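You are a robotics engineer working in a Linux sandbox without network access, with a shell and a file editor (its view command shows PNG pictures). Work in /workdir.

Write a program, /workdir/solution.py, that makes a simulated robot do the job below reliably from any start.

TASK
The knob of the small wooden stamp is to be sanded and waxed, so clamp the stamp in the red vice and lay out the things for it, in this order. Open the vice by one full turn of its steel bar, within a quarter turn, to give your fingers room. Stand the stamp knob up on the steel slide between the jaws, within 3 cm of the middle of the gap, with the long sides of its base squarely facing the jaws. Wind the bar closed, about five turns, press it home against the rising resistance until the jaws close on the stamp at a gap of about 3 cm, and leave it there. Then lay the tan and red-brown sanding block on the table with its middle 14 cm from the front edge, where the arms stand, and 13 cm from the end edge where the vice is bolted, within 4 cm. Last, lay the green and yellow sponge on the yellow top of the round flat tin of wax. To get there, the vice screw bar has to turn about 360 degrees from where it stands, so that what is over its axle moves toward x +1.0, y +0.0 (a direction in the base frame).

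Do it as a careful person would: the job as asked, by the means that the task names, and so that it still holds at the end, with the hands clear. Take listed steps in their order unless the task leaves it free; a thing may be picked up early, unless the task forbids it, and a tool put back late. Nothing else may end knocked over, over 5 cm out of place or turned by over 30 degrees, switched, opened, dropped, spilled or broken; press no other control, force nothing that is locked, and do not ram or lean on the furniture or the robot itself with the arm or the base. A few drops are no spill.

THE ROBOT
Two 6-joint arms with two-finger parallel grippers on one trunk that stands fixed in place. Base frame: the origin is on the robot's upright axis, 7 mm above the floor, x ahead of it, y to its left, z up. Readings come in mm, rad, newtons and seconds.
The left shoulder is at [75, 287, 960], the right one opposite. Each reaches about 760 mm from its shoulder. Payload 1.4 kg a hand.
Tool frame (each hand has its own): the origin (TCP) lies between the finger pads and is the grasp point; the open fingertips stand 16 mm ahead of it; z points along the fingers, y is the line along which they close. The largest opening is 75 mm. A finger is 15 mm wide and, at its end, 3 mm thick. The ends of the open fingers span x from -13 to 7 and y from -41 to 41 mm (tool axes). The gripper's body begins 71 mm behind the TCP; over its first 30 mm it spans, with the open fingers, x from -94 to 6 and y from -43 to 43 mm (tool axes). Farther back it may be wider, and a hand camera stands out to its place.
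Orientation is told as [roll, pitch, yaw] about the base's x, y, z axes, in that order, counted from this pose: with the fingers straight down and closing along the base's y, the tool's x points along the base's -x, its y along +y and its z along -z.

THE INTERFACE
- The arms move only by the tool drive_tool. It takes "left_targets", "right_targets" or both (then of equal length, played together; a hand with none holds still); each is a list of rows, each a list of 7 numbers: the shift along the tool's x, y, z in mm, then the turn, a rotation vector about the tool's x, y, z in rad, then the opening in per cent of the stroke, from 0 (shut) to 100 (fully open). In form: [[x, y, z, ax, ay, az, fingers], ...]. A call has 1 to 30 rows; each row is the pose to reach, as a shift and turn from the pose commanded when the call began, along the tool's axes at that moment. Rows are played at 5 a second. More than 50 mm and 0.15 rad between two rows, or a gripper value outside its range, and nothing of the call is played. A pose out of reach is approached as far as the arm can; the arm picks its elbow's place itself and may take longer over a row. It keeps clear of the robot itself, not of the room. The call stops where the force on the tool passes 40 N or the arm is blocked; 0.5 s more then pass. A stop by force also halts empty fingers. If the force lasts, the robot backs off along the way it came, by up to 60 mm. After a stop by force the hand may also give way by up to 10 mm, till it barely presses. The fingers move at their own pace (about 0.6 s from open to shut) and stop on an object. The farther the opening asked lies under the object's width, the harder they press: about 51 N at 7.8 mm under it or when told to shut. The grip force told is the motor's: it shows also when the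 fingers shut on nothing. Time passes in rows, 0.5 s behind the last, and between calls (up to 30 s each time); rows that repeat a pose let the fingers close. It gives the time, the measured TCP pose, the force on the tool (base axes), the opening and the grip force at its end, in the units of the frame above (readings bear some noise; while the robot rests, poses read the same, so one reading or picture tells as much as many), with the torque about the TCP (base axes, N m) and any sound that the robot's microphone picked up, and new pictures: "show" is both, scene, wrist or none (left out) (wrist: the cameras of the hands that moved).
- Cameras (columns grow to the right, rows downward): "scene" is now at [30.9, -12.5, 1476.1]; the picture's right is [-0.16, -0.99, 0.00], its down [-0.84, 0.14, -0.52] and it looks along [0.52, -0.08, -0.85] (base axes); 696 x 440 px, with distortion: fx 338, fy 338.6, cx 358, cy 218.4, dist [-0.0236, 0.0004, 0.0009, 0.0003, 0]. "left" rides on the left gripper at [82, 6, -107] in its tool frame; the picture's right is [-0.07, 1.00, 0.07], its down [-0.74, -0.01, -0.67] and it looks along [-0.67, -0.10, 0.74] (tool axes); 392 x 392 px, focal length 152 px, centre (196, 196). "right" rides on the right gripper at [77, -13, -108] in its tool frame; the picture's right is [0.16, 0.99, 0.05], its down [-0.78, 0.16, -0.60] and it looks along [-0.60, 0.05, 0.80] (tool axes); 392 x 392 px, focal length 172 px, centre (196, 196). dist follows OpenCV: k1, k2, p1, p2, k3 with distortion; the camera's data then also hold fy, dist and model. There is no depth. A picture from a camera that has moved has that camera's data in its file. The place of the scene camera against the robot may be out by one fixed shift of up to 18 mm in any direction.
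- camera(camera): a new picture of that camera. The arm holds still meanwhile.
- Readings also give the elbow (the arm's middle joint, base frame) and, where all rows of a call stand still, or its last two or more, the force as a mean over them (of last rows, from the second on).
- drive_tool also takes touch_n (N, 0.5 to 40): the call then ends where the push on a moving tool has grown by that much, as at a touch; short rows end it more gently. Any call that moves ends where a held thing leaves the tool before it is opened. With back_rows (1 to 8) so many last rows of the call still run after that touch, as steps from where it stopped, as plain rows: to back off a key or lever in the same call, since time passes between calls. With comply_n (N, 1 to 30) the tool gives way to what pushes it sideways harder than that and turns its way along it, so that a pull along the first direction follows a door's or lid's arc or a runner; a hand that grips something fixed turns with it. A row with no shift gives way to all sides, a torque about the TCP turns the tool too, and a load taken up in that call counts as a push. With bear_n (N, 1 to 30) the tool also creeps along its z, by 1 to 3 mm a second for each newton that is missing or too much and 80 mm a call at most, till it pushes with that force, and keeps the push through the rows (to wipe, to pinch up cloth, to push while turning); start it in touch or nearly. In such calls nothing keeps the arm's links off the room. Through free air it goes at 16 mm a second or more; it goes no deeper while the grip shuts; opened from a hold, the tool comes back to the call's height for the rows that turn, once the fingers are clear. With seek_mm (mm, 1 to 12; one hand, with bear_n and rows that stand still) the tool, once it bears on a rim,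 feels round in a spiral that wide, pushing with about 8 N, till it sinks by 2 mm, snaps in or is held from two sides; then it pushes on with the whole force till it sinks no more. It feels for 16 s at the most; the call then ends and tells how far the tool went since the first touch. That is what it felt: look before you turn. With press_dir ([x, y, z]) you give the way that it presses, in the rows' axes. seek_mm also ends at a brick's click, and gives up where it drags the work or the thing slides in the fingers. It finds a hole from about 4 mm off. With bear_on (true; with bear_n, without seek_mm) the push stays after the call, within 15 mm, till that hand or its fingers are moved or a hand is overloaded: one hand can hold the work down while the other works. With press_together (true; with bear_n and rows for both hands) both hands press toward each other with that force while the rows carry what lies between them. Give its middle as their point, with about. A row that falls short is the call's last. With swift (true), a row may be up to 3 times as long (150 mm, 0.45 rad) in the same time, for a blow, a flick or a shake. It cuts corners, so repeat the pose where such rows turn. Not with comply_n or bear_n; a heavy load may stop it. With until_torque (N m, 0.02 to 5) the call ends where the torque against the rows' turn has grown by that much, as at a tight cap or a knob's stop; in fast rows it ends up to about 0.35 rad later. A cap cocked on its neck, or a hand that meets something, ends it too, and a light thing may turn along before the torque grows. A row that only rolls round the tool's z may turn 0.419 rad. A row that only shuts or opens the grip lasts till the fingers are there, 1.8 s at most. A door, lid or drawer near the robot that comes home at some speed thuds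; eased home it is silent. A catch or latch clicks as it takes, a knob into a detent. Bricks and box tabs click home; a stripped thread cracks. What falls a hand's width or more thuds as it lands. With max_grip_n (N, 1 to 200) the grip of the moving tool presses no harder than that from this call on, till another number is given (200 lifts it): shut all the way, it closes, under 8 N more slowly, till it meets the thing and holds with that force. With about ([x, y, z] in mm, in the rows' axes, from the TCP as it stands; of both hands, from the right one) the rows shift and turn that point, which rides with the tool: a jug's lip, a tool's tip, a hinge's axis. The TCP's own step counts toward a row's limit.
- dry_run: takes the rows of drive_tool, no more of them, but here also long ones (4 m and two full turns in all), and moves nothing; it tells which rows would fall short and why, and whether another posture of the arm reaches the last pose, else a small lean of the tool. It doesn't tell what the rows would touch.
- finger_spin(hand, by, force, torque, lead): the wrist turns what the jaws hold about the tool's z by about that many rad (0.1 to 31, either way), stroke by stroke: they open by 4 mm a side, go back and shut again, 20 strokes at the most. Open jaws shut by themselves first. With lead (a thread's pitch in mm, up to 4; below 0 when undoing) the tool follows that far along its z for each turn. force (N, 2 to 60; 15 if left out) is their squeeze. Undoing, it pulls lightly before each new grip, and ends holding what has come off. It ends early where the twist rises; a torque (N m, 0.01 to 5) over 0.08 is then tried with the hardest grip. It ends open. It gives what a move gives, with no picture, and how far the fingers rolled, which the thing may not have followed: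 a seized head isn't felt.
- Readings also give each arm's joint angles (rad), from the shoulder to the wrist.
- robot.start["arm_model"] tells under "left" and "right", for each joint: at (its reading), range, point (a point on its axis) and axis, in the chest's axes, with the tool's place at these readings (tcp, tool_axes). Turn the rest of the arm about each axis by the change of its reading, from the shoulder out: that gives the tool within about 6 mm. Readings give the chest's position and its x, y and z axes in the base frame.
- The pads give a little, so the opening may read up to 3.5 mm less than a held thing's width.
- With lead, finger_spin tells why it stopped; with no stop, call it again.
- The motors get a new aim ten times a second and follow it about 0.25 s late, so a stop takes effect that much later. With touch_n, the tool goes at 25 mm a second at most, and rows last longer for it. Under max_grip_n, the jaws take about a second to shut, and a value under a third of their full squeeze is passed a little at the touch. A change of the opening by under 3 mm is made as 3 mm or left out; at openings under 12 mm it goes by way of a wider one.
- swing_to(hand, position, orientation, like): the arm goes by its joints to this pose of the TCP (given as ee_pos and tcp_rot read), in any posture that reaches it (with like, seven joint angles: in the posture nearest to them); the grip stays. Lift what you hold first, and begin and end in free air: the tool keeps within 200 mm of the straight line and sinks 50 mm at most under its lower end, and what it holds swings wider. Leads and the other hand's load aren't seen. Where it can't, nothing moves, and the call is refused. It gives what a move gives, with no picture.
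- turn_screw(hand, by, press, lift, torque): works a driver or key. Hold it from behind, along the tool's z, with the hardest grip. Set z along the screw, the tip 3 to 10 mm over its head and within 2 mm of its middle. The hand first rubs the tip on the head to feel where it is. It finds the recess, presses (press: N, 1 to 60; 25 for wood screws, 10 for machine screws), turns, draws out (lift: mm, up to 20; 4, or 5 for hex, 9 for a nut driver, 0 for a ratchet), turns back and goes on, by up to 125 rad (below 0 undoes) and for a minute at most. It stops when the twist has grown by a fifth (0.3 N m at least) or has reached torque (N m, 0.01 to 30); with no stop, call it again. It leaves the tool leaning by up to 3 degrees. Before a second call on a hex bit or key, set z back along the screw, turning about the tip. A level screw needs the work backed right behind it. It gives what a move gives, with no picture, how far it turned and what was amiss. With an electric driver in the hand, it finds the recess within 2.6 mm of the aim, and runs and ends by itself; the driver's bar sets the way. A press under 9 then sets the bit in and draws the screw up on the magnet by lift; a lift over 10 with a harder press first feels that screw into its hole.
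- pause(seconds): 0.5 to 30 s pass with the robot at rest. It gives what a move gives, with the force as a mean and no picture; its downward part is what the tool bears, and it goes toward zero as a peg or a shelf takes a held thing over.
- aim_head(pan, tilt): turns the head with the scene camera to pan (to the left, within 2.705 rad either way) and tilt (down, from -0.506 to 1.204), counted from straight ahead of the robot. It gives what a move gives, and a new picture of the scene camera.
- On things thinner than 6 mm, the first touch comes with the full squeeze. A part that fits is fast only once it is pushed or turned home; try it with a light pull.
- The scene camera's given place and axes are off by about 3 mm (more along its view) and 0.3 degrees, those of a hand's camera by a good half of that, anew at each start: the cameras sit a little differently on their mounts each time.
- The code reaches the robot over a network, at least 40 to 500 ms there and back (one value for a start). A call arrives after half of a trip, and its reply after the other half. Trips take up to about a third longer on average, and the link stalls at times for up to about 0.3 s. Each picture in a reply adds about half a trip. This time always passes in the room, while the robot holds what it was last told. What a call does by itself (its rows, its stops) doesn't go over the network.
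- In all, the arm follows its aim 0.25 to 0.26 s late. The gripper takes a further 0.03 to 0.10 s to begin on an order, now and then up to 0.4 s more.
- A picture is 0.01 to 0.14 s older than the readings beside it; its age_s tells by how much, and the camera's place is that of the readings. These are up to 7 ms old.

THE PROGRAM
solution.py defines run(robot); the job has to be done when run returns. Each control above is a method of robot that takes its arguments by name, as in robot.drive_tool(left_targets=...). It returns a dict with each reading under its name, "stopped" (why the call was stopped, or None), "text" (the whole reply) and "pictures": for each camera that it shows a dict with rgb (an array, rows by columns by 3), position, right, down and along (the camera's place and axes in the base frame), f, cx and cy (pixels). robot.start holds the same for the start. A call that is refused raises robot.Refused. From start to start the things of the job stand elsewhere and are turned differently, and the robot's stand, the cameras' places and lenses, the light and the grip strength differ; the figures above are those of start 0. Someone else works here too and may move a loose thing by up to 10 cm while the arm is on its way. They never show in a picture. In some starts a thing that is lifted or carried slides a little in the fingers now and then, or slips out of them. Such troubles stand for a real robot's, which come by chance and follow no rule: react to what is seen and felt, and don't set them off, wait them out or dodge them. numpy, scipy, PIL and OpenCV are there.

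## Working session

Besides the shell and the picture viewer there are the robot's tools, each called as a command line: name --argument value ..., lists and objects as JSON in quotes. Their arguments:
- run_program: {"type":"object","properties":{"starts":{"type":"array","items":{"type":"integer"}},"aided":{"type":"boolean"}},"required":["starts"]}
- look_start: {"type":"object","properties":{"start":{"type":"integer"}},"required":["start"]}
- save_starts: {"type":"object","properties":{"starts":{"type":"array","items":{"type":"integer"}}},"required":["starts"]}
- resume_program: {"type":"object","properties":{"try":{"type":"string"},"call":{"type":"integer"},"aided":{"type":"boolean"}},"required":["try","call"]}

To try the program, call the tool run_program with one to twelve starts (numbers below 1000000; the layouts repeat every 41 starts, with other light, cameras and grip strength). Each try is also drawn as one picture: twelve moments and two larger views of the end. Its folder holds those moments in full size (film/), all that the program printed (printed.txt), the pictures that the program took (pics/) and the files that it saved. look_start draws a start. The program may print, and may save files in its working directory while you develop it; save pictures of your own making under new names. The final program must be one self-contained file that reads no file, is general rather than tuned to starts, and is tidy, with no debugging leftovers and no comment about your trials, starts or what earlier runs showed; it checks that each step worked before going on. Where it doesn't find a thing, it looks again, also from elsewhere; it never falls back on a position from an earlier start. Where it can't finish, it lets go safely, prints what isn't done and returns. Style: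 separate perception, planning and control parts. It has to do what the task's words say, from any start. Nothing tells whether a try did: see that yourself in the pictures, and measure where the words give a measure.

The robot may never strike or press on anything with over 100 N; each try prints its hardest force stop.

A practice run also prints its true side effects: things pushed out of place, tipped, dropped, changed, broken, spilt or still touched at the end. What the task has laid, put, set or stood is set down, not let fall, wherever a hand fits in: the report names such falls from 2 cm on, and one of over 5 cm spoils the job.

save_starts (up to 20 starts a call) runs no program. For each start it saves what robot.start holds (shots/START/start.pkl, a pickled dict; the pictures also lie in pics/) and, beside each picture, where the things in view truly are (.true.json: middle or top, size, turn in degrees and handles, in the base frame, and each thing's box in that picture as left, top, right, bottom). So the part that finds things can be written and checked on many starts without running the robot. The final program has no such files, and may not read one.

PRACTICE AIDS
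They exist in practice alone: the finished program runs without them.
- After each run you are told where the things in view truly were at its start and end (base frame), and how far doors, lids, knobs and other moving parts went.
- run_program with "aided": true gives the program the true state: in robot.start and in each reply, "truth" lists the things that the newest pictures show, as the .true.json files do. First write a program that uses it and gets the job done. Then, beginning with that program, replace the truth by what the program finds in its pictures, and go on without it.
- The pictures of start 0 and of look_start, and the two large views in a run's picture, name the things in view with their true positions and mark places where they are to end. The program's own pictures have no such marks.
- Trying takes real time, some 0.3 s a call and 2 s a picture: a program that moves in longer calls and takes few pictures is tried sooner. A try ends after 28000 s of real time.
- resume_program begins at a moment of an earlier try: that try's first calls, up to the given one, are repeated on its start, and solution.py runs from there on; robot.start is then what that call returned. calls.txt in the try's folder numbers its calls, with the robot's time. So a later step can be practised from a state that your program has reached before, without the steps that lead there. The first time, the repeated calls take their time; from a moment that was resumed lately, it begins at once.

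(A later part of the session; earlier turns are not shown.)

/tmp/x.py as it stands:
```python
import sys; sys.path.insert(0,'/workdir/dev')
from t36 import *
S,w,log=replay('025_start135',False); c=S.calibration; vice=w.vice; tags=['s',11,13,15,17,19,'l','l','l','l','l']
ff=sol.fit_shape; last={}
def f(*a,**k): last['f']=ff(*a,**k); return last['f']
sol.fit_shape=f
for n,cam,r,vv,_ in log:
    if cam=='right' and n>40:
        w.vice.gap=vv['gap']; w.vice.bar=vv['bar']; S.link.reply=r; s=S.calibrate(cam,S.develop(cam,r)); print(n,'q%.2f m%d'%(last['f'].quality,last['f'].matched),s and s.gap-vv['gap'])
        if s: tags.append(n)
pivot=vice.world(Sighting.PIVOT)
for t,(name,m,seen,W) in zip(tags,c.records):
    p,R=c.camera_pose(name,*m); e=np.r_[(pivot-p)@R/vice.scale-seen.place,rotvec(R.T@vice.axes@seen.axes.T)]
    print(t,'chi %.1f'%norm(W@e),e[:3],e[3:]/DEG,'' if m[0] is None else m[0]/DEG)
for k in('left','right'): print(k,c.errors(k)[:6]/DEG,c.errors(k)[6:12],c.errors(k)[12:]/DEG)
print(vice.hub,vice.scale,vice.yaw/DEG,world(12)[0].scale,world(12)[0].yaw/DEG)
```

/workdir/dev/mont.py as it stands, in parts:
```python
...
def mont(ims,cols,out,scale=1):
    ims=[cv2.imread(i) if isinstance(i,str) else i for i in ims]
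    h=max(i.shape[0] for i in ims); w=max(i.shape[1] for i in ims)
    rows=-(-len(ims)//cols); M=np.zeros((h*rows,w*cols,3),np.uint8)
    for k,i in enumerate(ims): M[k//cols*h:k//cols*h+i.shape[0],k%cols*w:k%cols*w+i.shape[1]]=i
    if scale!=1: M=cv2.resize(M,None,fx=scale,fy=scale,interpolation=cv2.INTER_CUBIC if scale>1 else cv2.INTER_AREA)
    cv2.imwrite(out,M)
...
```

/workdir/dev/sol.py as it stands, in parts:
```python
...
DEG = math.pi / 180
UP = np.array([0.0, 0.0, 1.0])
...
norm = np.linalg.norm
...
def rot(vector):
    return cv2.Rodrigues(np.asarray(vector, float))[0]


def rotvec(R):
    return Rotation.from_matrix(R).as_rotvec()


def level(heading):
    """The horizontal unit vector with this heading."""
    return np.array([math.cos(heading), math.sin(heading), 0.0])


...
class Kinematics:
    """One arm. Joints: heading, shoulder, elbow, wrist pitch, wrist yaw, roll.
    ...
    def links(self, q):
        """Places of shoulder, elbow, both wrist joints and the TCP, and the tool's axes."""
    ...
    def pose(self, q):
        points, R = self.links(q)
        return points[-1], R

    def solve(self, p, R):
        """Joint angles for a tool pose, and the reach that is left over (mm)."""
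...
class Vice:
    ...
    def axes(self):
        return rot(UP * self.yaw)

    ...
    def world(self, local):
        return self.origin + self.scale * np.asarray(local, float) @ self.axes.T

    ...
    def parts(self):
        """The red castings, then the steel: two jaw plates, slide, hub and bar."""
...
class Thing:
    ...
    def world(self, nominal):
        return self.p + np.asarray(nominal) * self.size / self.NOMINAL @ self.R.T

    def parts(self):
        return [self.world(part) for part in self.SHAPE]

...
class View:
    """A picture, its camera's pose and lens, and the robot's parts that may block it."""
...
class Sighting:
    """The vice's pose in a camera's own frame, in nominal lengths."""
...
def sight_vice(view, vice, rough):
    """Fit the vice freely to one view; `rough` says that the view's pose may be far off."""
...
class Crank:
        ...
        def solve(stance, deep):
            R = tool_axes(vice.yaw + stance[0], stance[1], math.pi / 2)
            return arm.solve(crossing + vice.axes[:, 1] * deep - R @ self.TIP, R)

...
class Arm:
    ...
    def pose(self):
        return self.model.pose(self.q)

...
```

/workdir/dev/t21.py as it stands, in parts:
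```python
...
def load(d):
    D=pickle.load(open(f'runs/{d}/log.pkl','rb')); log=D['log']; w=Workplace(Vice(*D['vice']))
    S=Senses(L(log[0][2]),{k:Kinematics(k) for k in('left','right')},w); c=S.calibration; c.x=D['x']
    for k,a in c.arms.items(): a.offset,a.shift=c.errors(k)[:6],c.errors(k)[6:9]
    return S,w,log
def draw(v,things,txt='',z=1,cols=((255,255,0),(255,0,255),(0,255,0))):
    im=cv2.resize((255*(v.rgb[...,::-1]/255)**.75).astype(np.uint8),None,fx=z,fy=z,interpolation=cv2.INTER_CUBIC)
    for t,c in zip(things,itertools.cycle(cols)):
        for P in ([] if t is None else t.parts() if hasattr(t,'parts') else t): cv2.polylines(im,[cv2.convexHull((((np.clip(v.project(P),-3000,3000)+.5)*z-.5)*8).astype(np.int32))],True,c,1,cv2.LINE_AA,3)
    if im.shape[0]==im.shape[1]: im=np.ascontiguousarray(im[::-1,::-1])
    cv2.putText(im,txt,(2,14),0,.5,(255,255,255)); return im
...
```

```bash
cd /workdir && cat >> /tmp/x.py <<'E'
pickle.dump((tags,c.records,vice),open('/tmp/rec.pkl','wb'))
E
python3 /tmp/x.py >/dev/null; cat > /tmp/y.py <<'E'
import sys; sys.path.insert(0,'/workdir/dev')
from t36 import *
tags,rec,vice=pickle.load(open('/tmp/rec.pkl','rb'))
tv=world(12)[0]; tv.gap=56.67; tv.origin=tv.origin+np.array([696,-176,852])-tv.hub; print(tv.origin-world(12)[0].origin)
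R=[(t,r) for t,r in zip(tags,rec) if r[0]=='right']
def model(x,m):
    A=Kinematics('right'); A.offset=x[:6]; A.shift=x[6:9]; A.UPPER+=x[15]; A.FORE+=x[16]; A.WRIST+=x[17]
    q,pl,ax=m; q=q+x[18:24]*(q-[0,.6,1.3,.4,0,0]); p,Rr=A.pose(q); return p+Rr@(pl+x[9:12]),Rr@ax@rot(x[12:15])
def res(x):
    o=[]
    for t,(n,m,seen,W) in R:
        p,Rr=model(x,m); o.append(np.r_[(tv.world(Sighting.PIVOT)-p)@Rr/tv.scale-seen.place,rotvec(Rr.T@tv.axes@seen.axes.T)])
    return o
for name,sp in (('offs',[.2]*6+[3,3,5]+[1.5]*3+[.003]*3+[1e-6]*9),('wide',[.2]*6+[20]*3+[10]*3+[.01]*3+[1e-6]*9),('gain',[.2]*6+[3,3,5]+[1.5]*3+[.003]*3+[1e-6]*3+[.05]*6)):
    sp=np.array(sp); r=least_squares(lambda s:np.r_[s,np.concatenate([W@e for (t,(_,_,_,W)),e in zip(R,res(s*sp))])],np.zeros(24),loss='soft_l1',f_scale=2); x=r.x*sp
    print(name,r.cost,x[:6]/DEG,x[6:12],x[12:15]/DEG,x[15:18],x[18:]*100)
    print('  ',' '.join('%s:%.1f'%(t,norm(W@e)) for (t,(_,_,_,W)),e in zip(R,res(x))))
E
python3 /tmp/y.py
```

```text
[ 0.2  0.6 -0.5]
offs 267.8424487872213 [ 1.3 -0.5  2.6 -8.2 -3.4  1.2] [-11.4   2.5   4.5   0.7  -3.1 -10.1] [-0.4 -0.2 -0. ] [ 0. -0.  0.] [ 0.  0. -0.  0. -0. -0.]
   11:5.0 13:2.8 15:7.2 17:7.1 19:4.1 57:6.9 78:3.4 88:6.0 91:6.2 102:4.9 123:8.0 129:13.0 145:3.2 164:8.1 168:6.7 259:5.5 263:6.7 276:11.7
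wide 247.08167156000962 [ 1.3 -0.5  2.6 -8.1 -3.4  1.2] [-11.    3.8   4.3   1.1  -3.6 -11.3] [-0.6 -0.2 -0.1] [ 0.  0. -0.] [ 0.  0. -0.  0. -0. -0.]
   11:4.5 13:2.5 15:7.0 17:6.5 19:3.9 57:7.0 78:3.8 88:6.2 91:6.2 102:4.6 123:8.2 129:13.6 145:3.2 164:8.1 168:6.8 259:5.3 263:6.4 276:12.3
gain 178.22443857458452 [ 0.  -3.9  6.9 -9.1 -2.4  0.7] [-3.  10.3  6.   3.7 -0.8 -5.3] [-0.1 -0.1 -0. ] [ 0. -0. -0.] [ 2.   4.3  0.4  0.9 -1.1 -0.4]
   11:4.4 13:3.0 15:7.7 17:4.3 19:4.0 57:3.0 78:4.3 88:2.0 91:3.7 102:4.0 123:5.6 129:8.2 145:1.5 164:6.3 168:3.8 259:5.5 263:6.1 276:8.6
```

```bash
cd /workdir && cat >> /tmp/y.py <<'E'
sp=np.array([.2]*6+[3,3,5]+[.5]*3+[.003]*3+[1e-6]*9); r=least_squares(lambda s:np.r_[s,np.concatenate([W@e for (t,(_,_,_,W)),e in zip(R,res(s*sp))])],np.zeros(24),loss='soft_l1',f_scale=2); x=r.x*sp
print(x[:6]/DEG,x[6:12])
D=pickle.load(open('runs/025_start135/log.pkl','rb')); LG={e[0]:e for e in D['log'][::-1]}; ims=[]
for (t,(n,m,seen,W)),e in zip(R,res(x)):
    p,Rr=model(x,m); rep=LG[t][2]; fk=Kinematics('right').pose(m[0])
    print(t,'chi %.1f'%norm(W@e),Rr@e[:3],Rr@e[3:]/DEG,m[0]/DEG,'sd',np.sqrt(np.diag(seen.covariance))[:3],'fk',fk[0]-rep['right_ee_pos'],m[1])
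    if t in(129,164,263,276):
        v=View(rep['pictures']['right']); v.R=tv.axes@seen.axes.T; v.p=tv.world(Sighting.PIVOT)-v.R@seen.place*tv.scale; tv.gap=seen.gap; ims.append(draw(v,[tv.parts()[:-1]],str(t)))
mont(ims,4,'pics/m.png',1)
E
python3 /tmp/y.py | tail -19
```

```text
[ 1.1 -0.1  2.6 -8.6 -3.4  0.9] [-15.1   0.3   7.9   0.3  -1.3  -5.2]
11 chi 6.3 [-7.5  0.1  4.4] [0.1 0.  0.3] [28.3 29.3 79.9 13.4  1.3 -0.7] sd [0.3 0.6 0.8] fk [ 0.1  0.2 -0.5] [  77.6   -4.8 -105.3]
13 chi 3.4 [-4.1  1.6 -0.4] [ 0.2  0.1 -0. ] [-7.9 35.1 62.3 42.  44.3 -0.1] sd [0.5 0.8 0.9] fk [ 0.4 -0.4  0.1] [  77.4   -5.6 -106. ]
15 chi 9.0 [-13.1   2.9  -1.2] [0.8 0.4 0.1] [ 44.8  30.5  60.1  66.8 -53.5  63.8] sd [0.6 0.8 0.9] fk [-0.2  0.3  0.3] [  77.9   -5.8 -106.1]
17 chi 7.7 [-5.5  2.5  9. ] [ 0.1 -0.8  0. ] [  6.9   4.8 105.2  22.2  34.  -66.7] sd [0.3 0.6 1. ] fk [ 0.  -0.4  0.1] [  77.8   -5.2 -105.6]
19 chi 6.0 [-11.1   7.1   2.7] [0.3 0.2 0.5] [ 40.1   7.8 100.4  27.1 -40.1  73.9] sd [0.3 1.5 1.8] fk [0.4 0.1 0.8] [  77.5   -5.2 -105.8]
57 chi 7.3 [ 5.7 -0.  -7. ] [-0.5  0.5 -0.1] [-8.8 77.2 41.4 -7.3 62.6 76.5] sd [1.2 2.9 1. ] fk [ 0.  -0.8  0.9] [  77.3   -4.8 -106.1]
78 chi 3.4 [-2.4  0.2  1.2] [0.5 0.2 1.2] [ -9.4  65.5  67.2 -22.4  62.6  76.6] sd [0.3 1.  0.9] fk [0.1 0.2 0.1] [  77.7   -5.4 -105.4]
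88 chi 6.3 [ 6.5 -2.6 -4.1] [-0.   0.6 -0.4] [-9.1 76.5 42.5 -8.6 62.6 76.9] sd [1.9 3.  2.1] fk [-0.3  0.4 -0.6] [  77.4   -5.2 -106.2]
91 chi 6.4 [ 0.7 -7.9 -5.9] [-1.7  2.9  0.4] [-16.9  77.4  33.9   3.7  69.7  71.5] sd [2.5 3.3 2.2] fk [-0.1  0.3 -0.3] [  77.5   -5.6 -105.8]
102 chi 4.8 [ 3.6  3.4 -2. ] [-0.4  0.6 -1.1] [ -9.7  81.4  59.8 -30.8  62.7  76.3] sd [0.3 0.5 0.6] fk [0.2 0.2 0.3] [  77.5   -5.1 -105.3]
123 chi 8.5 [ 5.  -5.6 -4.4] [-0.1  1.3 -0.2] [ 28.4  51.8  47.3  63.8  28.9 -45.8] sd [0.3 0.3 0.4] fk [-0.3  0.1  0. ] [  77.2   -4.8 -105.1]
129 chi 12.6 [ 10.3  -6.4 -10.3] [-0.6  1.1 -0.9] [ 34.6  64.6  30.9  70.8  20.6 -41.7] sd [2.4 2.1 2.2] fk [ 0.2 -0.1 -0.1] [  77.1   -5.  -105.4]
145 chi 4.2 [3.4 1.6 2.7] [ 1.   0.1 -0.1] [19.1 55.5 63.3 67.9 57.5 89.4] sd [2.1 1.4 2. ] fk [ 0.3 -0.1 -0.3] [  77.5   -5.  -105.9]
164 chi 7.2 [-4.2  2.   5.8] [-0.5  0.7 -0.4] [ 25.7  14.  122.4 -12.5  32.  -15.2] sd [0.4 0.5 0.5] fk [0.2 0.3 0.4] [  77.9   -5.6 -105.6]
168 chi 5.7 [-4.   0.8  6.4] [-0.1 -0.  -0.7] [ 28.2  25.9 113.9 -14.9  33.1 -16.1] sd [0.5 0.7 0.8] fk [-0.4  0.1 -0.6] [  77.6   -5.3 -106. ]
259 chi 5.8 [-10.1   7.1   2.4] [0.1 0.3 0.4] [ 52.5   5.1 126.1  -1.3 -22.4  15. ] sd [0.8 1.  1.9] fk [0.1 0.1 0.7] [  77.9   -5.2 -105.5]
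263 chi 7.2 [-9.6  9.   2.4] [ 0.2 -0.2  0.4] [ 48.8  16.7 121.5  -8.2 -20.9  14. ] sd [0.6 0.7 1.4] fk [-0.4  0.2  0.4] [  77.7   -5.2 -105.8]
276 chi 10.0 [ 5.8 -5.3 -7.8] [-0.3  0.1 -0.1] [ 16.3  53.2  38.1  34.9  17.6 -22. ] sd [0.2 0.2 0.4] fk [ 0.4 -0.6 -0.6] [  77.3   -5.4 -105.8]
```

View /workdir/pics/m.png

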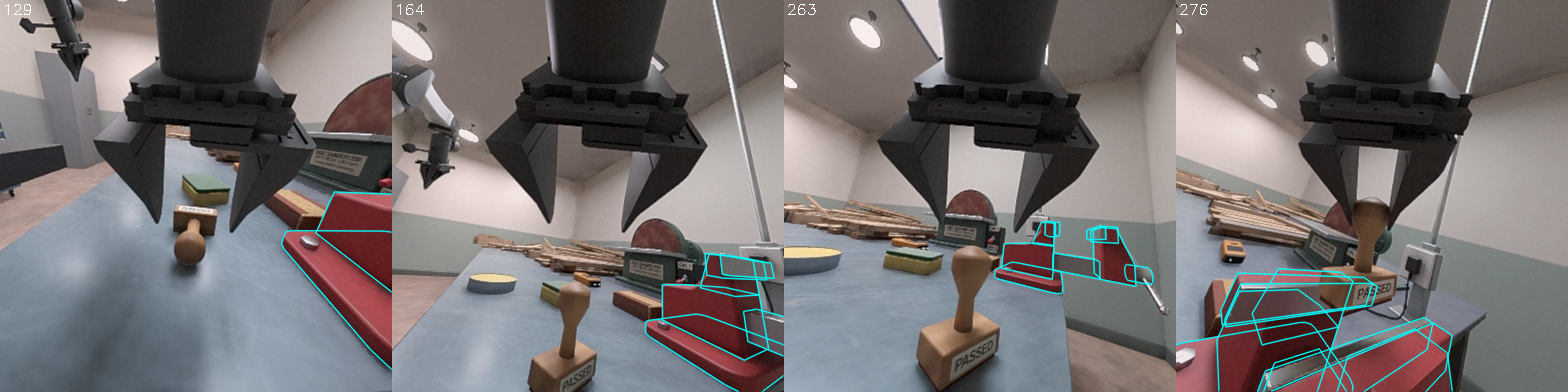

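```bash
cd /workdir && cat > /tmp/z.py <<'E'
import sys; sys.path.insert(0,'/workdir/dev')
from t36 import *
tags,rec,vice=pickle.load(open('/tmp/rec.pkl','rb'))
tv=world(12)[0]; tv.gap=56.67; tv.origin=tv.origin+np.array([696,-176,852])-tv.hub
for t,(n,m,seen,W) in zip(tags,rec):
    if n=='scene': continue
    Rc=tv.axes@seen.axes.T; pc=tv.world(Sighting.PIVOT)-Rc@seen.place*tv.scale; Rt=Rc@m[2].T; pt=pc-Rt@m[1]
    A=Kinematics(n); p,R=A.pose(m[0]); q=A.solve(pt,Rt)[0]
    print(t,'dp',pt-p,'%.1f'%norm(pt-p),'drot',rotvec(Rt@R.T)/DEG,'dq',(q-m[0])/DEG,'q',(m[0]/DEG).round())
E
python3 /tmp/z.py
```

```text
11 dp [-14.6   4.8  24.9] 29.3 drot [ 2.7 -6.  -2.1] dq [ 2.2 -6.5  8.8 -8.8 -4.1  1.6] q [28. 29. 80. 13.  1. -1.]
13 dp [-0.6 -2.4  5.7] 6.2 drot [-2.2 -5.3 -2.1] dq [ 0.3 -5.9  9.6 -9.9 -2.8  1. ] q [-8. 35. 62. 42. 44. -0.]
15 dp [-18.4  18.   14.6] 29.6 drot [ 3.6 -6.9 -1. ] dq [ 4.3 -4.   5.  -2.7 -4.5  6.9] q [ 45.  30.  60.  67. -54.  64.]
17 dp [-9.6  0.8 23.5] 25.4 drot [-0.1 -6.6 -1.9] dq [ 1.3 -6.6  5.9 -6.5 -3.1  1.4] q [  7.   5. 105.  22.  34. -67.]
19 dp [-21.   13.3  23.2] 34.0 drot [ 3.3 -6.3 -1.8] dq [ 5.  -4.5  3.9 -3.  -6.2  4.6] q [ 40.   8. 100.  27. -40.  74.]
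l dp [-2.  -0.1  0.2] 2.0 drot [ 0.9 -2.1 -0.5] dq [-0.5 -1.4  3.1 -3.1  0.9  1.5] q [-26.  28.  77.  18.  -4.   3.]
l dp [-0.1 -1.3  2.3] 2.6 drot [ 0.7 -3.  -0.3] dq [-0.3 -2.7  4.6 -4.5  0.6  0.6] q [ -0.  35.  56.  61. -52.  97.]
l dp [-7.6 -2.9  0.2] 8.2 drot [ 0.3 -0.9 -1.4] dq [-1.  -1.6  2.8 -2.4  0.5  1.2] q [-51.  23.  77.  44.  46. -84.]
l dp [-6.9 -2.9 -0.8] 7.6 drot [ 0.8 -1.9 -0.8] dq [-1.4 -1.6  3.  -3.   1.5  1.2] q [-33.   4. 104.  18.  19. -53.]
l dp [-3.9 -0.1  0.8] 4.0 drot [ 0.6 -1.9 -0.7] dq [-0.6 -2.   4.6 -4.2  1.1  1.6] q [-46.  41.  59.  28.  29.  18.]
57 dp [-3.   4.   0.4] 5.0 drot [-1.9 -4.4 -2.7] dq [  0.6  -5.1  11.8 -11.2  -3.5  -0.1] q [-9. 77. 41. -7. 63. 76.]
78 dp [-10.3   2.2   7.2] 12.7 drot [-0.8 -4.7 -1.5] dq [  0.2  -3.8   8.7 -10.5  -1.6   1. ] q [ -9.  65.  67. -22.  63.  77.]
88 dp [-3.5  1.1  2.2] 4.2 drot [-1.4 -4.4 -3.1] dq [  0.3  -5.3  12.1 -12.1  -3.4   0.7] q [-9. 76. 43. -9. 63. 77.]
91 dp [-0.1 -3.4  5.5] 6.5 drot [-4.1 -1.8 -2.1] dq [-0.1 -4.2  4.3  2.5 -3.3 -6. ] q [-17.  77.  34.   4.  70.  72.]
102 dp [-13.3   7.5   7.9] 17.2 drot [-1.8 -4.4 -3.8] dq [  0.9  -6.2  14.2 -13.2  -4.8   0.7] q [-10.  81.  60. -31.  63.  76.]
123 dp [13.3  5.2  5.1] 15.2 drot [ 0.5 -5.1 -1.3] dq [ 0.5 -2.4  3.8 -6.6 -2.4  1.1] q [ 28.  52.  47.  64.  29. -46.]
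129 dp [18.5 10.3 -2.4] 21.3 drot [ 0.7 -5.4 -1.8] dq [ 0.6 -0.9  2.8 -7.3 -3.1  1.7] q [ 35.  65.  31.  71.  21. -42.]
145 dp [-6.2  4.1 -5.5] 9.2 drot [-0.9 -6.   0.7] dq [ 1.1 -4.4  7.4 -9.3 -2.8  1.1] q [19. 56. 63. 68. 58. 89.]
164 dp [-9.8  5.4 26.6] 28.9 drot [ 1.5 -4.9 -2.7] dq [ 2.6 -6.1  4.5 -4.6 -5.1  2.3] q [ 26.  14. 122. -12.  32. -15.]
168 dp [-10.5   5.7  24.1] 26.9 drot [ 2.  -5.5 -3. ] dq [ 2.6 -5.7  6.6 -8.  -5.3  2.4] q [ 28.  26. 114. -15.  33. -16.]
259 dp [-22.1  10.5  25.2] 35.1 drot [ 4.8 -5.  -1.9] dq [ 5.5 -5.2  3.7 -3.7 -6.7  3.8] q [ 52.   5. 126.  -1. -22.  15.]
263 dp [-23.   11.8  23. ] 34.6 drot [ 4.6 -5.8 -1.8] dq [ 5.3 -4.9  5.7 -6.6 -6.6  3.2] q [ 49.  17. 122.  -8. -21.  14.]
276 dp [ 6.1  1.  11. ] 12.6 drot [ 0.8 -6.1 -2.4] dq [  0.7  -5.8  12.3 -12.7  -3.1   0.9] q [ 16.  53.  38.  35.  18. -22.]
```

```bash
cd /workdir && sed -n 94,204p dev/src/30_vision.py; cat > /tmp/x.py <<'E'
import sys; sys.path.insert(0,'/workdir/dev')
from t36 import *
tags,rec,vice=pickle.load(open('/tmp/rec.pkl','rb'))
tv=world(12)[0]; tv.gap=56.67; tv.origin=tv.origin+np.array([696,-176,852])-tv.hub
D=pickle.load(open('runs/025_start135/log.pkl','rb')); LG={e[0]:e for e in D['log'][::-1]}
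ff=sol.fit_shape; last={}
def f(*a,**k): last['f']=ff(*a,**k); return last['f']
sol.fit_shape=f
for t,(n,m,seen,W) in zip(tags,rec):
    if t in (11,13,17,123,129,164,263,276):
        o=[]
        for fs in (.9,.94,.97,1,1.03,1.06,1.1):
            v=View(LG[t][2]['pictures']['right']); v.R=tv.axes@seen.axes.T; v.p=tv.world(Sighting.PIVOT)-v.R@seen.place*tv.scale; tv.gap=LG[t][3]['gap']; v.f=v.f*fs
            s=sight_vice(v,tv,True); o.append('%.2f'%last['f'].quality)
        print(t,o)
E
python3 /tmp/x.py; ls runs/025_start135/pics | head -8; cat runs/025_start135/pics/*right.json | head -c 700
```

```text
def silhouette(view, parts):
    mask = np.zeros(view.rgb.shape[:2], np.uint8)
    for part in parts:
        if ((part - view.p) @ view.R[:, 2]).max() > 5:
            px = np.clip(view.project(part), -2000, 2000) * 8
            cv2.fillConvexPoly(mask, cv2.convexHull(px.astype(np.int32)), 1, shift=3)
    return mask


def grown(mask, by):
    return cv2.dilate(mask, cv2.getStructuringElement(cv2.MORPH_ELLIPSE, (2 * by + 1,) * 2))


def outline(view, parts, coloured, blockers):
    """Points where the first `coloured` parts border on anything else in a view.

    Returns them as weights on the parts' corners, with their outward picture normals.
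    """
    corners = np.vstack(parts)
    px = view.project(corners)
    weights, normals, start = [], [], 0
    for part in parts:
        own = px[start:start + len(part)].astype(np.float32)
        hull = start + cv2.convexHull(own, returnPoints=False).ravel()
        start += len(part)
        for a, b in zip(hull, np.roll(hull, -1)):
            dx, dy = px[b] - px[a]
            length = math.hypot(dx, dy)
            n = min(int(length / 2.5 + 0.7), 50)
            for t in (np.arange(n) + 0.5) / max(n, 1):
                weights.append(np.zeros(len(corners)))
                weights[-1][[a, b]] = 1 - t, t
                normals.append([dy / length, -dx / length])
    weights, normals = np.reshape(weights, (-1, len(corners))), np.reshape(normals, (-1, 2))
    points = weights @ corners
    probes = view.project(points) + np.array([-1.5, -0.05, 0.05, 1.5])[:, None, None] * normals
    hits = first_hit(view.p, view.rays(probes.reshape(-1, 2)), [*parts, *blockers])
    deep, inner, outer, beyond = ((hits >= 0) & (hits < coloured)).reshape(4, -1)
    keep = (deep == inner) & (outer == beyond) & (inner != outer) & view.frames(points)
    return weights[keep], (normals * np.where(inner, 1, -1)[:, None])[keep]


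def find_edges(view, colour, pixels, normals, reach):
    """Where the colour ends along each normal, and whether it does so clearly."""
    steps = np.arange(-reach - 2, reach + 2.01, 0.5)
    line = sample(view.score(colour), pixels[:, None] + steps[:, None] * normals[:, None])
    total = np.cumsum(np.pad(line, ((0, 0), (1, 0))), 1)
    i = np.arange(4, len(steps) - 4)
    fall = (total[:, i] - total[:, i - 4] - total[:, i + 5] + total[:, i + 1]) / 4
    best = np.argmax(fall * (1 - 0.4 * (steps[i] / reach) ** 2), 1)
    at = steps[i][best]
    for _ in range(2):
        across = (at[:, None] + np.linspace(-2, 2, 21))[..., None] * normals[:, None]
        rgb = sample(view.rgb, pixels[:, None] + across)
        rgb -= rgb[:, -3:].mean(1, keepdims=True)
        step = rgb[:, :3].mean(1, keepdims=True)
        inside = np.clip((rgb * step).sum(2) / ((step * step).sum(2) + 1e-6), 0, 1)
        at = at + np.clip((inside.mean(1) - 0.5) * 4.2, -0.8, 0.8)
    return pixels + at[:, None] * normals, fall[np.arange(len(best)), best] > 0.3


@dataclass
class Fit:
    x: np.ndarray
    covariance: np.ndarray = None
    matched: int = 0        # outline points that lie on an edge of the colour
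    quality: float = 0.0    # their share of the visible outline


def fit_shape(view, shape, coloured, colour, start, spread, reaches, blockers=(), bleed=1e-3):
    """Adjust the parameters of `shape(x)` until its outline follows the colour's edges.

    `spread` tells how far each may be from its start, and `bleed` by how many pixels
    the colour may reach over the outline all round.
    """
    start, spread = np.r_[start, 0.0], np.r_[spread, bleed]
    x = start
    for reach in reaches:
        parts = shape(x[:-1])
        weights, normals = outline(view, parts, coloured, [*view.blockers, *blockers])
        if len(weights) < 8:
            return Fit(x[:-1])
        pixels = view.project(weights @ np.vstack(parts))
        edges, clear = find_edges(view, colour, pixels, normals, reach)

        def misfit(y):
            off = view.project(weights @ np.vstack(shape(y[:-1]))) - edges
            return (off * normals).sum(1)[clear] + y[-1]

        for _ in range(4):
            off = misfit(x)
            J = np.stack([(misfit(x + d) - off) * 1e3 for d in np.diag(spread) * 1e-3], 1)
            trust = 1 / (1 + (off / (reach / 3)) ** 2)
            normal = J.T * trust @ J + np.eye(len(x))
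            x = x - spread * np.linalg.solve(normal, J.T @ (trust * off) + (x - start) / spread)
    matched = int((np.abs(misfit(x)) < 1.0).sum())
    covariance = np.linalg.inv(normal) * np.outer(spread, spread)
    return Fit(x[:-1], covariance[:-1, :-1], matched, matched / len(weights))


def best_shift(view, parts, colour, reach):
    """The picture shift that best lays the parts over the colour, and the overlap's worth."""
    mask = silhouette(view, parts)
    x, y, w, h = cv2.boundingRect(mask)
    if w == 0:
        return np.zeros(2), 0.0
    gain = (view.score(colour) - 0.4) * (1 - silhouette(view, view.blockers))
    window = np.pad(gain, reach)[y:y + h + 2 * reach, x:x + w + 2 * reach]
    worth = cv2.matchTemplate(window, mask[y:y + h, x:x + w].astype(np.float32), cv2.TM_CCORR)
    _, best, _, place = cv2.minMaxLoc(worth)
    return np.array(place, float) - reach, best
11 ['0.54', '0.66', '0.72', '0.76', '0.76', '0.71', '0.68']
13 ['0.74', '0.78', '0.79', '0.79', '0.76', '0.74', '0.70']
17 ['0.80', '0.83', '0.83', '0.83', '0.83', '0.82', '0.79']
123 ['0.75', '0.77', '0.78', '0.78', '0.81', '0.73', '0.71']
129 ['0.86', '0.87', '0.90', '0.90', '0.90', '0.90', '0.91']
164 ['0.68', '0.77', '0.77', '0.77', '0.68', '0.68', '0.64']
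263 ['0.72', '0.77', '0.80', '0.85', '0.87', '0.87', '0.86']
276 ['0.53', '0.64', '0.64', '0.63', '0.62', '0.57', '0.47']
000_left.json
000_left.png
000_right.json
000_right.png
000_scene.json
000_scene.png
009_scene.json
009_scene.png
{"position": [322.3, -303.8, 990.6], "right": [-0.1297, 0.9912, -0.0232], "down": [0.7414, 0.1125, 0.6616], "along": [0.6585, 0.0686, -0.7496], "f": 163.9, "cx": 196.0, "cy": 196.0, "age_s": 0.044}{"position": [457.1, -91.7, 991.5], "right": [-0.5259, 0.8427, -0.116], "down": [-0.1978, 0.0114, 0.9802], "along": [0.8273, 0.5384, 0.1607], "f": 163.9, "cx": 196.0, "cy": 196.0, "age_s": 0.025}{"position": [470.3, -318.3, 1032.8], "right": [-0.4211, 0.7987, 0.4297], "down": [0.1436, -0.4091, 0.9012], "along": [0.8956, 0.4412, 0.0576], "f": 163.9, "cx": 196.0, "cy": 196.0, "age_s": 0.039}{"position": [347.9, 6.8, 1041.3], "right": [0.4627, 0.8804, -0.1042], "down": [-0.0841, 0.1606, 0.9834], "alon
```

```bash
cd /workdir && cat > dev/t37.py <<'E'
# which extra error terms explain the sightings?
from t36 import *
G=dict(off=(0,6,.15),shift=(6,9,4),cam=(9,12,1.5),camr=(12,15,.003),links=(15,20,15),gain=(20,26,.08),tilt=(26,28,.08),wshift=(28,31,40),sin=(31,37,.08),cos=(37,43,.08),ax=(43,52,.05),aff=(52,61,.08),tool=(61,64,20))
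def model(x,side,m):
    A=Kinematics(side); q,pl,ax=m; q0=np.array([0,.6,1.3,.4,0,0]); q=q+x[:6]+x[20:26]*(q-q0)+x[31:37]*np.sin(q-q0)+x[37:43]*(np.cos(q-q0)-1)
    L=x[15:20]; R=rot([x[26],x[27],0])@rot(UP*q[0]); p=A.mount+x[6:9]+x[28:31]+R@[20+L[0],0,0]
    R=R@rot([x[43],0,0])@rot([0,q[1],0]); p=p+R@[0,0,264+L[1]]; R=R@rot([x[44],0,x[45]])@rot([0,q[2]-A.BEND,0]); p=p+R@[0,0,252.2+L[2]]
    R=R@rot([x[46],0,x[47]])@rot([0,q[3]+A.BEND,0]); p=p+R@[0,0,74+L[3]]; R=R@rot([0,0,x[48]])@rot([-q[4],0,0])@rot([0,x[49],0])@rot(UP*q[5]); p=p+R@([44,0,166.4+L[4]]+x[61:64])
    p=p+x[52:61].reshape(3,3)@(p-[550,-100,900])
    return p+R@(pl+x[9:12]),R@ax@rot(x[12:15])
def fit(recs,tv,names):
    sp=np.zeros(64)
    for k in ['off','shift','cam','camr']+names: sp[G[k][0]:G[k][1]]=G[k][2]
    on=sp>0
    def X(s): x=np.zeros(64); x[on]=s*sp[on]; return x
    def res(x):
        o=[]
        for n,m,seen,W in recs:
            p,Rr=model(x,n,m); T=Rr.T@tv.axes@seen.axes.T; o.append(W@np.r_[(tv.world(Sighting.PIVOT)-p)@Rr/tv.scale-seen.place,(T-T.T)[[2,0,1],[1,2,0]]/2])
        return np.array(o)
    r=least_squares(lambda s:np.r_[s,res(X(s)).ravel()],np.zeros(on.sum()),loss='soft_l1',f_scale=2); x=X(r.x)
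    print(names,'cost %.0f'%r.cost,'off',x[:6]/DEG,*['%s %s'%(k,x[G[k][0]:G[k][1]]*(1 if G[k][2]>1 else 1/DEG)) for k in ['shift','cam']+names]); return x,norm(res(x),axis=1)
if __name__=='__main__':
    tags,rec,vice=pickle.load(open('/tmp/rec.pkl','rb'))
    tv=world(12)[0]; tv.gap=56.67; tv.origin=tv.origin+np.array([696,-176,852])-tv.hub
    for names in ([],['tilt'],['tilt','wshift'],['links','wshift'],['gain','wshift'],['sin','cos'],['ax'],['aff','wshift']):
        print('    ',fit([r for r in rec if r[0]=='right'],tv,names)[1])
E
python3 dev/t37.py
```

```text
[] cost 266 off [ 1.3 -0.5  2.6 -8.2 -3.4  1.2] shift [-11.7   2.8   4.2] cam [  0.6  -3.1 -10. ]
     [ 5.   2.6  7.1  7.   4.1  6.9  3.4  6.   6.3  4.9  8.  13.   3.1  8.1  6.7  5.5  6.7 11.8]
['tilt'] cost 258 off [ 1.3 -1.1  2.8 -8.2 -3.7  0.7] shift [-11.4   2.7   6.1] cam [  0.7  -1.4 -10. ] tilt [0.4 0.8]
     [ 4.6  2.7  7.1  7.6  4.5  6.1  4.   5.2  5.5  4.1  9.  15.2  1.9  7.2  5.5  5.2  6.1 11.6]
['tilt', 'wshift'] cost 253 off [ 1.2 -1.   2.9 -8.4 -3.7  0.7] shift [-0.1  0.   0.1] cam [ 0.7 -1.4 -9.2] tilt [0.4 0.9] wshift [-12.2   3.    8.1]
     [ 4.9  2.8  7.5  7.7  4.8  6.4  4.2  5.5  5.6  4.   8.8 14.9  1.9  6.8  5.1  5.2  6.2 11.2]
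['links', 'wshift'] cost 146 off [ 0.7 -0.3  2.8 -8.4 -2.8  1. ] shift [-0.2  0.1 -0. ] cam [ 5.9 -2.8 -0.1] links [-3.3 21.  -7.9  6.7 -9. ] wshift [-17.9   5.5  -2.4]
     [4.  1.5 6.5 5.2 1.2 2.7 3.5 2.2 5.2 7.5 5.7 7.1 1.6 4.7 4.4 4.8 5.3 5. ]
['gain', 'wshift'] cost 173 off [-0.1 -3.9  6.9 -9.1 -2.3  0.6] shift [-0.   0.1  0.1] cam [ 3.8 -0.8 -4.9] gain [ 1.1  2.5  0.3  0.6 -0.7 -0.2] wshift [-3.6 11.8  6.9]
     [4.6 3.3 7.9 4.1 4.  3.2 4.7 2.1 3.8 3.7 5.5 8.  1.5 6.  3.6 5.4 6.1 8.6]
['sin', 'cos'] cost 160 off [-0.2 -3.9  6.7 -8.6 -2.2  0.5] shift [-3.2 10.9  6.2] cam [ 4.2 -1.1 -4.3] sin [ 0.3  3.5  0.7  0.7 -0.1 -0.2] cos [-4.6  1.9 -0.8  2.3  1.3 -0.3]
     [4.9 2.9 7.3 4.3 3.  3.1 4.6 2.1 3.8 2.7 4.8 8.6 1.3 6.6 4.1 4.2 4.4 6.7]
['ax'] cost 192 off [ 1.9 -0.5  3.4 -9.2 -3.7  1.4] shift [-10.1  -0.6   8.6] cam [  1.   -3.7 -10.7] ax [ 0.4  1.3  0.8  0.9 -0.9 -0.8  0.1  0.   0. ]
     [ 4.4  4.3  5.2  6.7  2.7  4.   4.6  2.4  4.   3.7  6.6 11.3  2.8  6.4  4.9  2.1  2.8 11.6]
['aff', 'wshift'] cost 113 off [  0.6   2.4   3.6 -12.   -2.7   1. ] shift [-0.1  0.   0.3] cam [ 2.7  0.2 -2.4] aff [ 3.2  0.2 -7.4 -2.1 -1.8 -0.5 -1.3  0.   0.9] wshift [-11.8   0.3  31.6]
     [5.8 0.9 4.2 3.4 2.  2.5 2.7 2.  5.4 8.7 5.4 4.5 2.7 3.  3.6 2.5 5.4 1.9]
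```

```bash
cd /workdir && cat > /tmp/z.py <<'E'
import sys; sys.path.insert(0,'/workdir/dev')
import t37
from t37 import *
tags,rec,vice=pickle.load(open('/tmp/rec.pkl','rb'))
tv=world(12)[0]; tv.gap=56.67; tv.origin=tv.origin+np.array([696,-176,852])-tv.hub
recs=[r for r in rec if r[0]=='right']
def sag(x,A,q):
    a1,a2,a3=q[1],q[1]+q[2]-A.BEND,q[1:4].sum(); P,R=A.links(q); out=level(q[0]); c=P[-1]-100*R[:,2]-44*R[:,0]
    d=np.array([0,((c-P[0])@out+.6*(P[2]-P[0])@out+(P[1]-P[0])@out)/1000,((c-P[1])@out+.8*(P[2]-P[1])@out)/600,(c-P[2])@out/150,math.sin(q[4])*math.cos(a3),0])
    return A.pose(q+x[:6]+x[15:21]*d)
def cap(x,A,q):
    p0=A.pose(q)[0]; p,R=A.pose(q+x[:6]); e=p-p0; n=norm(e)+1e-9; c=30*math.exp(5*x[15]); return p0+e/n*c*math.tanh(n/c),R
def lin(x,A,q):
    return A.pose(q+x[:6]+x[15:51].reshape(6,6)@(q-[.3,.6,1.3,.4,0,0]))
def harm(k):
    return lambda x,A,q:A.pose(q+x[:6]+x[15:21]*np.sin(k*q)+x[21:27]*np.cos(k*q))
for name,f,n in (('sag',sag,6),('cap',cap,1),('lin',lin,36),('h2',harm(2),12),('h3',harm(3),12),('h4',harm(4),12),('h6',harm(6),12)):
    sp=np.array([.2]*6+[4]*3+[1.5]*3+[.003]*3+[.1]*n)
    def res(x):
        o=[]
        for n,m,seen,W in recs:
            p,R=f(x,Kinematics(n),m[0]); p,Rr=p+x[6:9]+R@(m[1]+x[9:12]),R@m[2]@rot(x[12:15]); T=Rr.T@tv.axes@seen.axes.T; o.append(W@np.r_[(tv.world(Sighting.PIVOT)-p)@Rr/tv.scale-seen.place,(T-T.T)[[2,0,1],[1,2,0]]/2])
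        return np.array(o)
    r=least_squares(lambda s:np.r_[s,res(s*sp).ravel()],np.zeros(len(sp))+1e-3,loss='soft_l1',f_scale=2); x=r.x*sp
    print(name,'%.0f'%r.cost,x[:6]/DEG,x[6:12],x[15:]/DEG,'\n   ',norm(res(x),axis=1))
E
python3 /tmp/z.py; python3 - <<'E'
import pickle,numpy as np
for s in (0,12):
    r=pickle.load(open(f'/workdir/shots/{s}/start.pkl','rb')); m=r['arm_model']['right']; 
    J=m['joints'] if 'joints' in m else m
    P=np.array([j['point'] for j in J]); print(np.linalg.norm(np.diff(P,axis=0),axis=1).round(1))
D=pickle.load(open('/workdir/runs/025_start135/log.pkl','rb'))
for e in D['log']:
    if e[0] in (11,57,129,259,276): r=e[2]; print(e[0],r['chest position'],r['chest axes'],r['right_joint angles'])
E
```

```text
sag 192 [ 0.1 -7.   5.8 -8.2 -2.2  0.4] [-6.8 10.9  2.3  1.2 -0.3 -4.9] [ 0.   4.3  0.  -0.2  1.8  0. ] 
    [6.4 2.2 8.1 3.  4.4 4.1 3.8 3.7 4.4 3.4 5.3 7.5 3.4 6.3 4.2 6.8 7.8 7.3]
cap 266 [ 1.3 -0.5  2.9 -8.5 -3.4  1.2] [-10.6   3.    5.5   0.1  -3.1 -10.3] [3.4] 
    [ 5.2  2.7  7.   6.9  4.1  6.5  3.3  5.7  6.1  5.   8.6 13.7  3.   7.9  6.5  5.6  6.8 11.6]
lin 55 [ 1.6 -5.1  7.2 -8.1 -3.3  1.7] [-3.5  4.5 -3.5  0.8 -1.3 -1.9] [ 0.4  0.5  1.6 -0.1 -1.3  0.3  1.4  1.4  0.   1.9  1.   0.2 -5.6  2.8 -2.3 -4.1 -4.  -1.2  5.2 -3.3  2.9  3.2  3.5  1.8 -0.7 -0.  -0.5  0.8  0.2 -0.3 -0.2  0.6  1.2  0.4 -1.2  0.3] 
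    [3.  1.6 3.6 1.5 2.7 1.9 4.2 1.1 4.8 2.  1.9 1.9 2.1 1.9 2.3 1.9 2.5 1.5]
h2 159 [ 1.2 -4.2  7.  -9.1 -2.6  0.5] [-2.9 12.   5.5  4.4 -1.4 -4.8] [ 0.1  0.9 -0.6  0.7  0.  -0.1 -1.6 -1.9 -0.   0.1  0.5 -0. ] 
    [4.6 3.4 7.1 4.8 2.5 3.2 4.8 2.1 4.1 2.5 4.9 8.7 1.5 6.7 4.  4.1 4.3 6.3]
h3 168 [ 0.8 -3.9  6.7 -8.7 -2.6  0.5] [-3.5 12.5  2.9  3.4 -1.8 -6.4] [-0.2 -0.6 -0.   0.   0.4  0.3 -1.2 -1.3  0.2 -0.   0.4  0. ] 
    [ 3.9  3.4  6.6  5.8  2.5  3.6  6.   2.8  4.8  3.   6.1 10.8  2.1  6.6  3.8  3.6  3.8  5. ]
h4 198 [ 0.7 -2.8  5.5 -8.6 -3.   0.8] [-4.7  9.6  2.1  2.7 -2.3 -9.2] [-0.2 -1.  -0.  -0.1  0.4  0.1 -0.6 -0.3 -0.   0.  -0.2 -0.3] 
    [5.3 3.4 5.7 7.3 3.1 4.2 7.2 3.3 5.1 3.4 5.1 9.1 4.5 7.2 4.7 6.  6.5 5.1]
h6 236 [ 1.1 -0.4  3.5 -8.9 -3.3  0.8] [-11.6   3.5   6.3  -0.2  -2.8 -10.8] [-0.1 -0.3 -0.  -0.1 -0.5  0.4  0.2  0.  -0.3  0.3 -0.5  0.4] 
    [ 8.3  3.3  8.6  6.4  4.4  6.3  4.3  5.6  4.7  4.5  5.  10.2  4.6  7.7  6.1  4.1  4.8  7.3]Traceback (most recent call last):
  File "<stdin>", line 5, in <module>
TypeError: string indices must be integers, not 'str'
```

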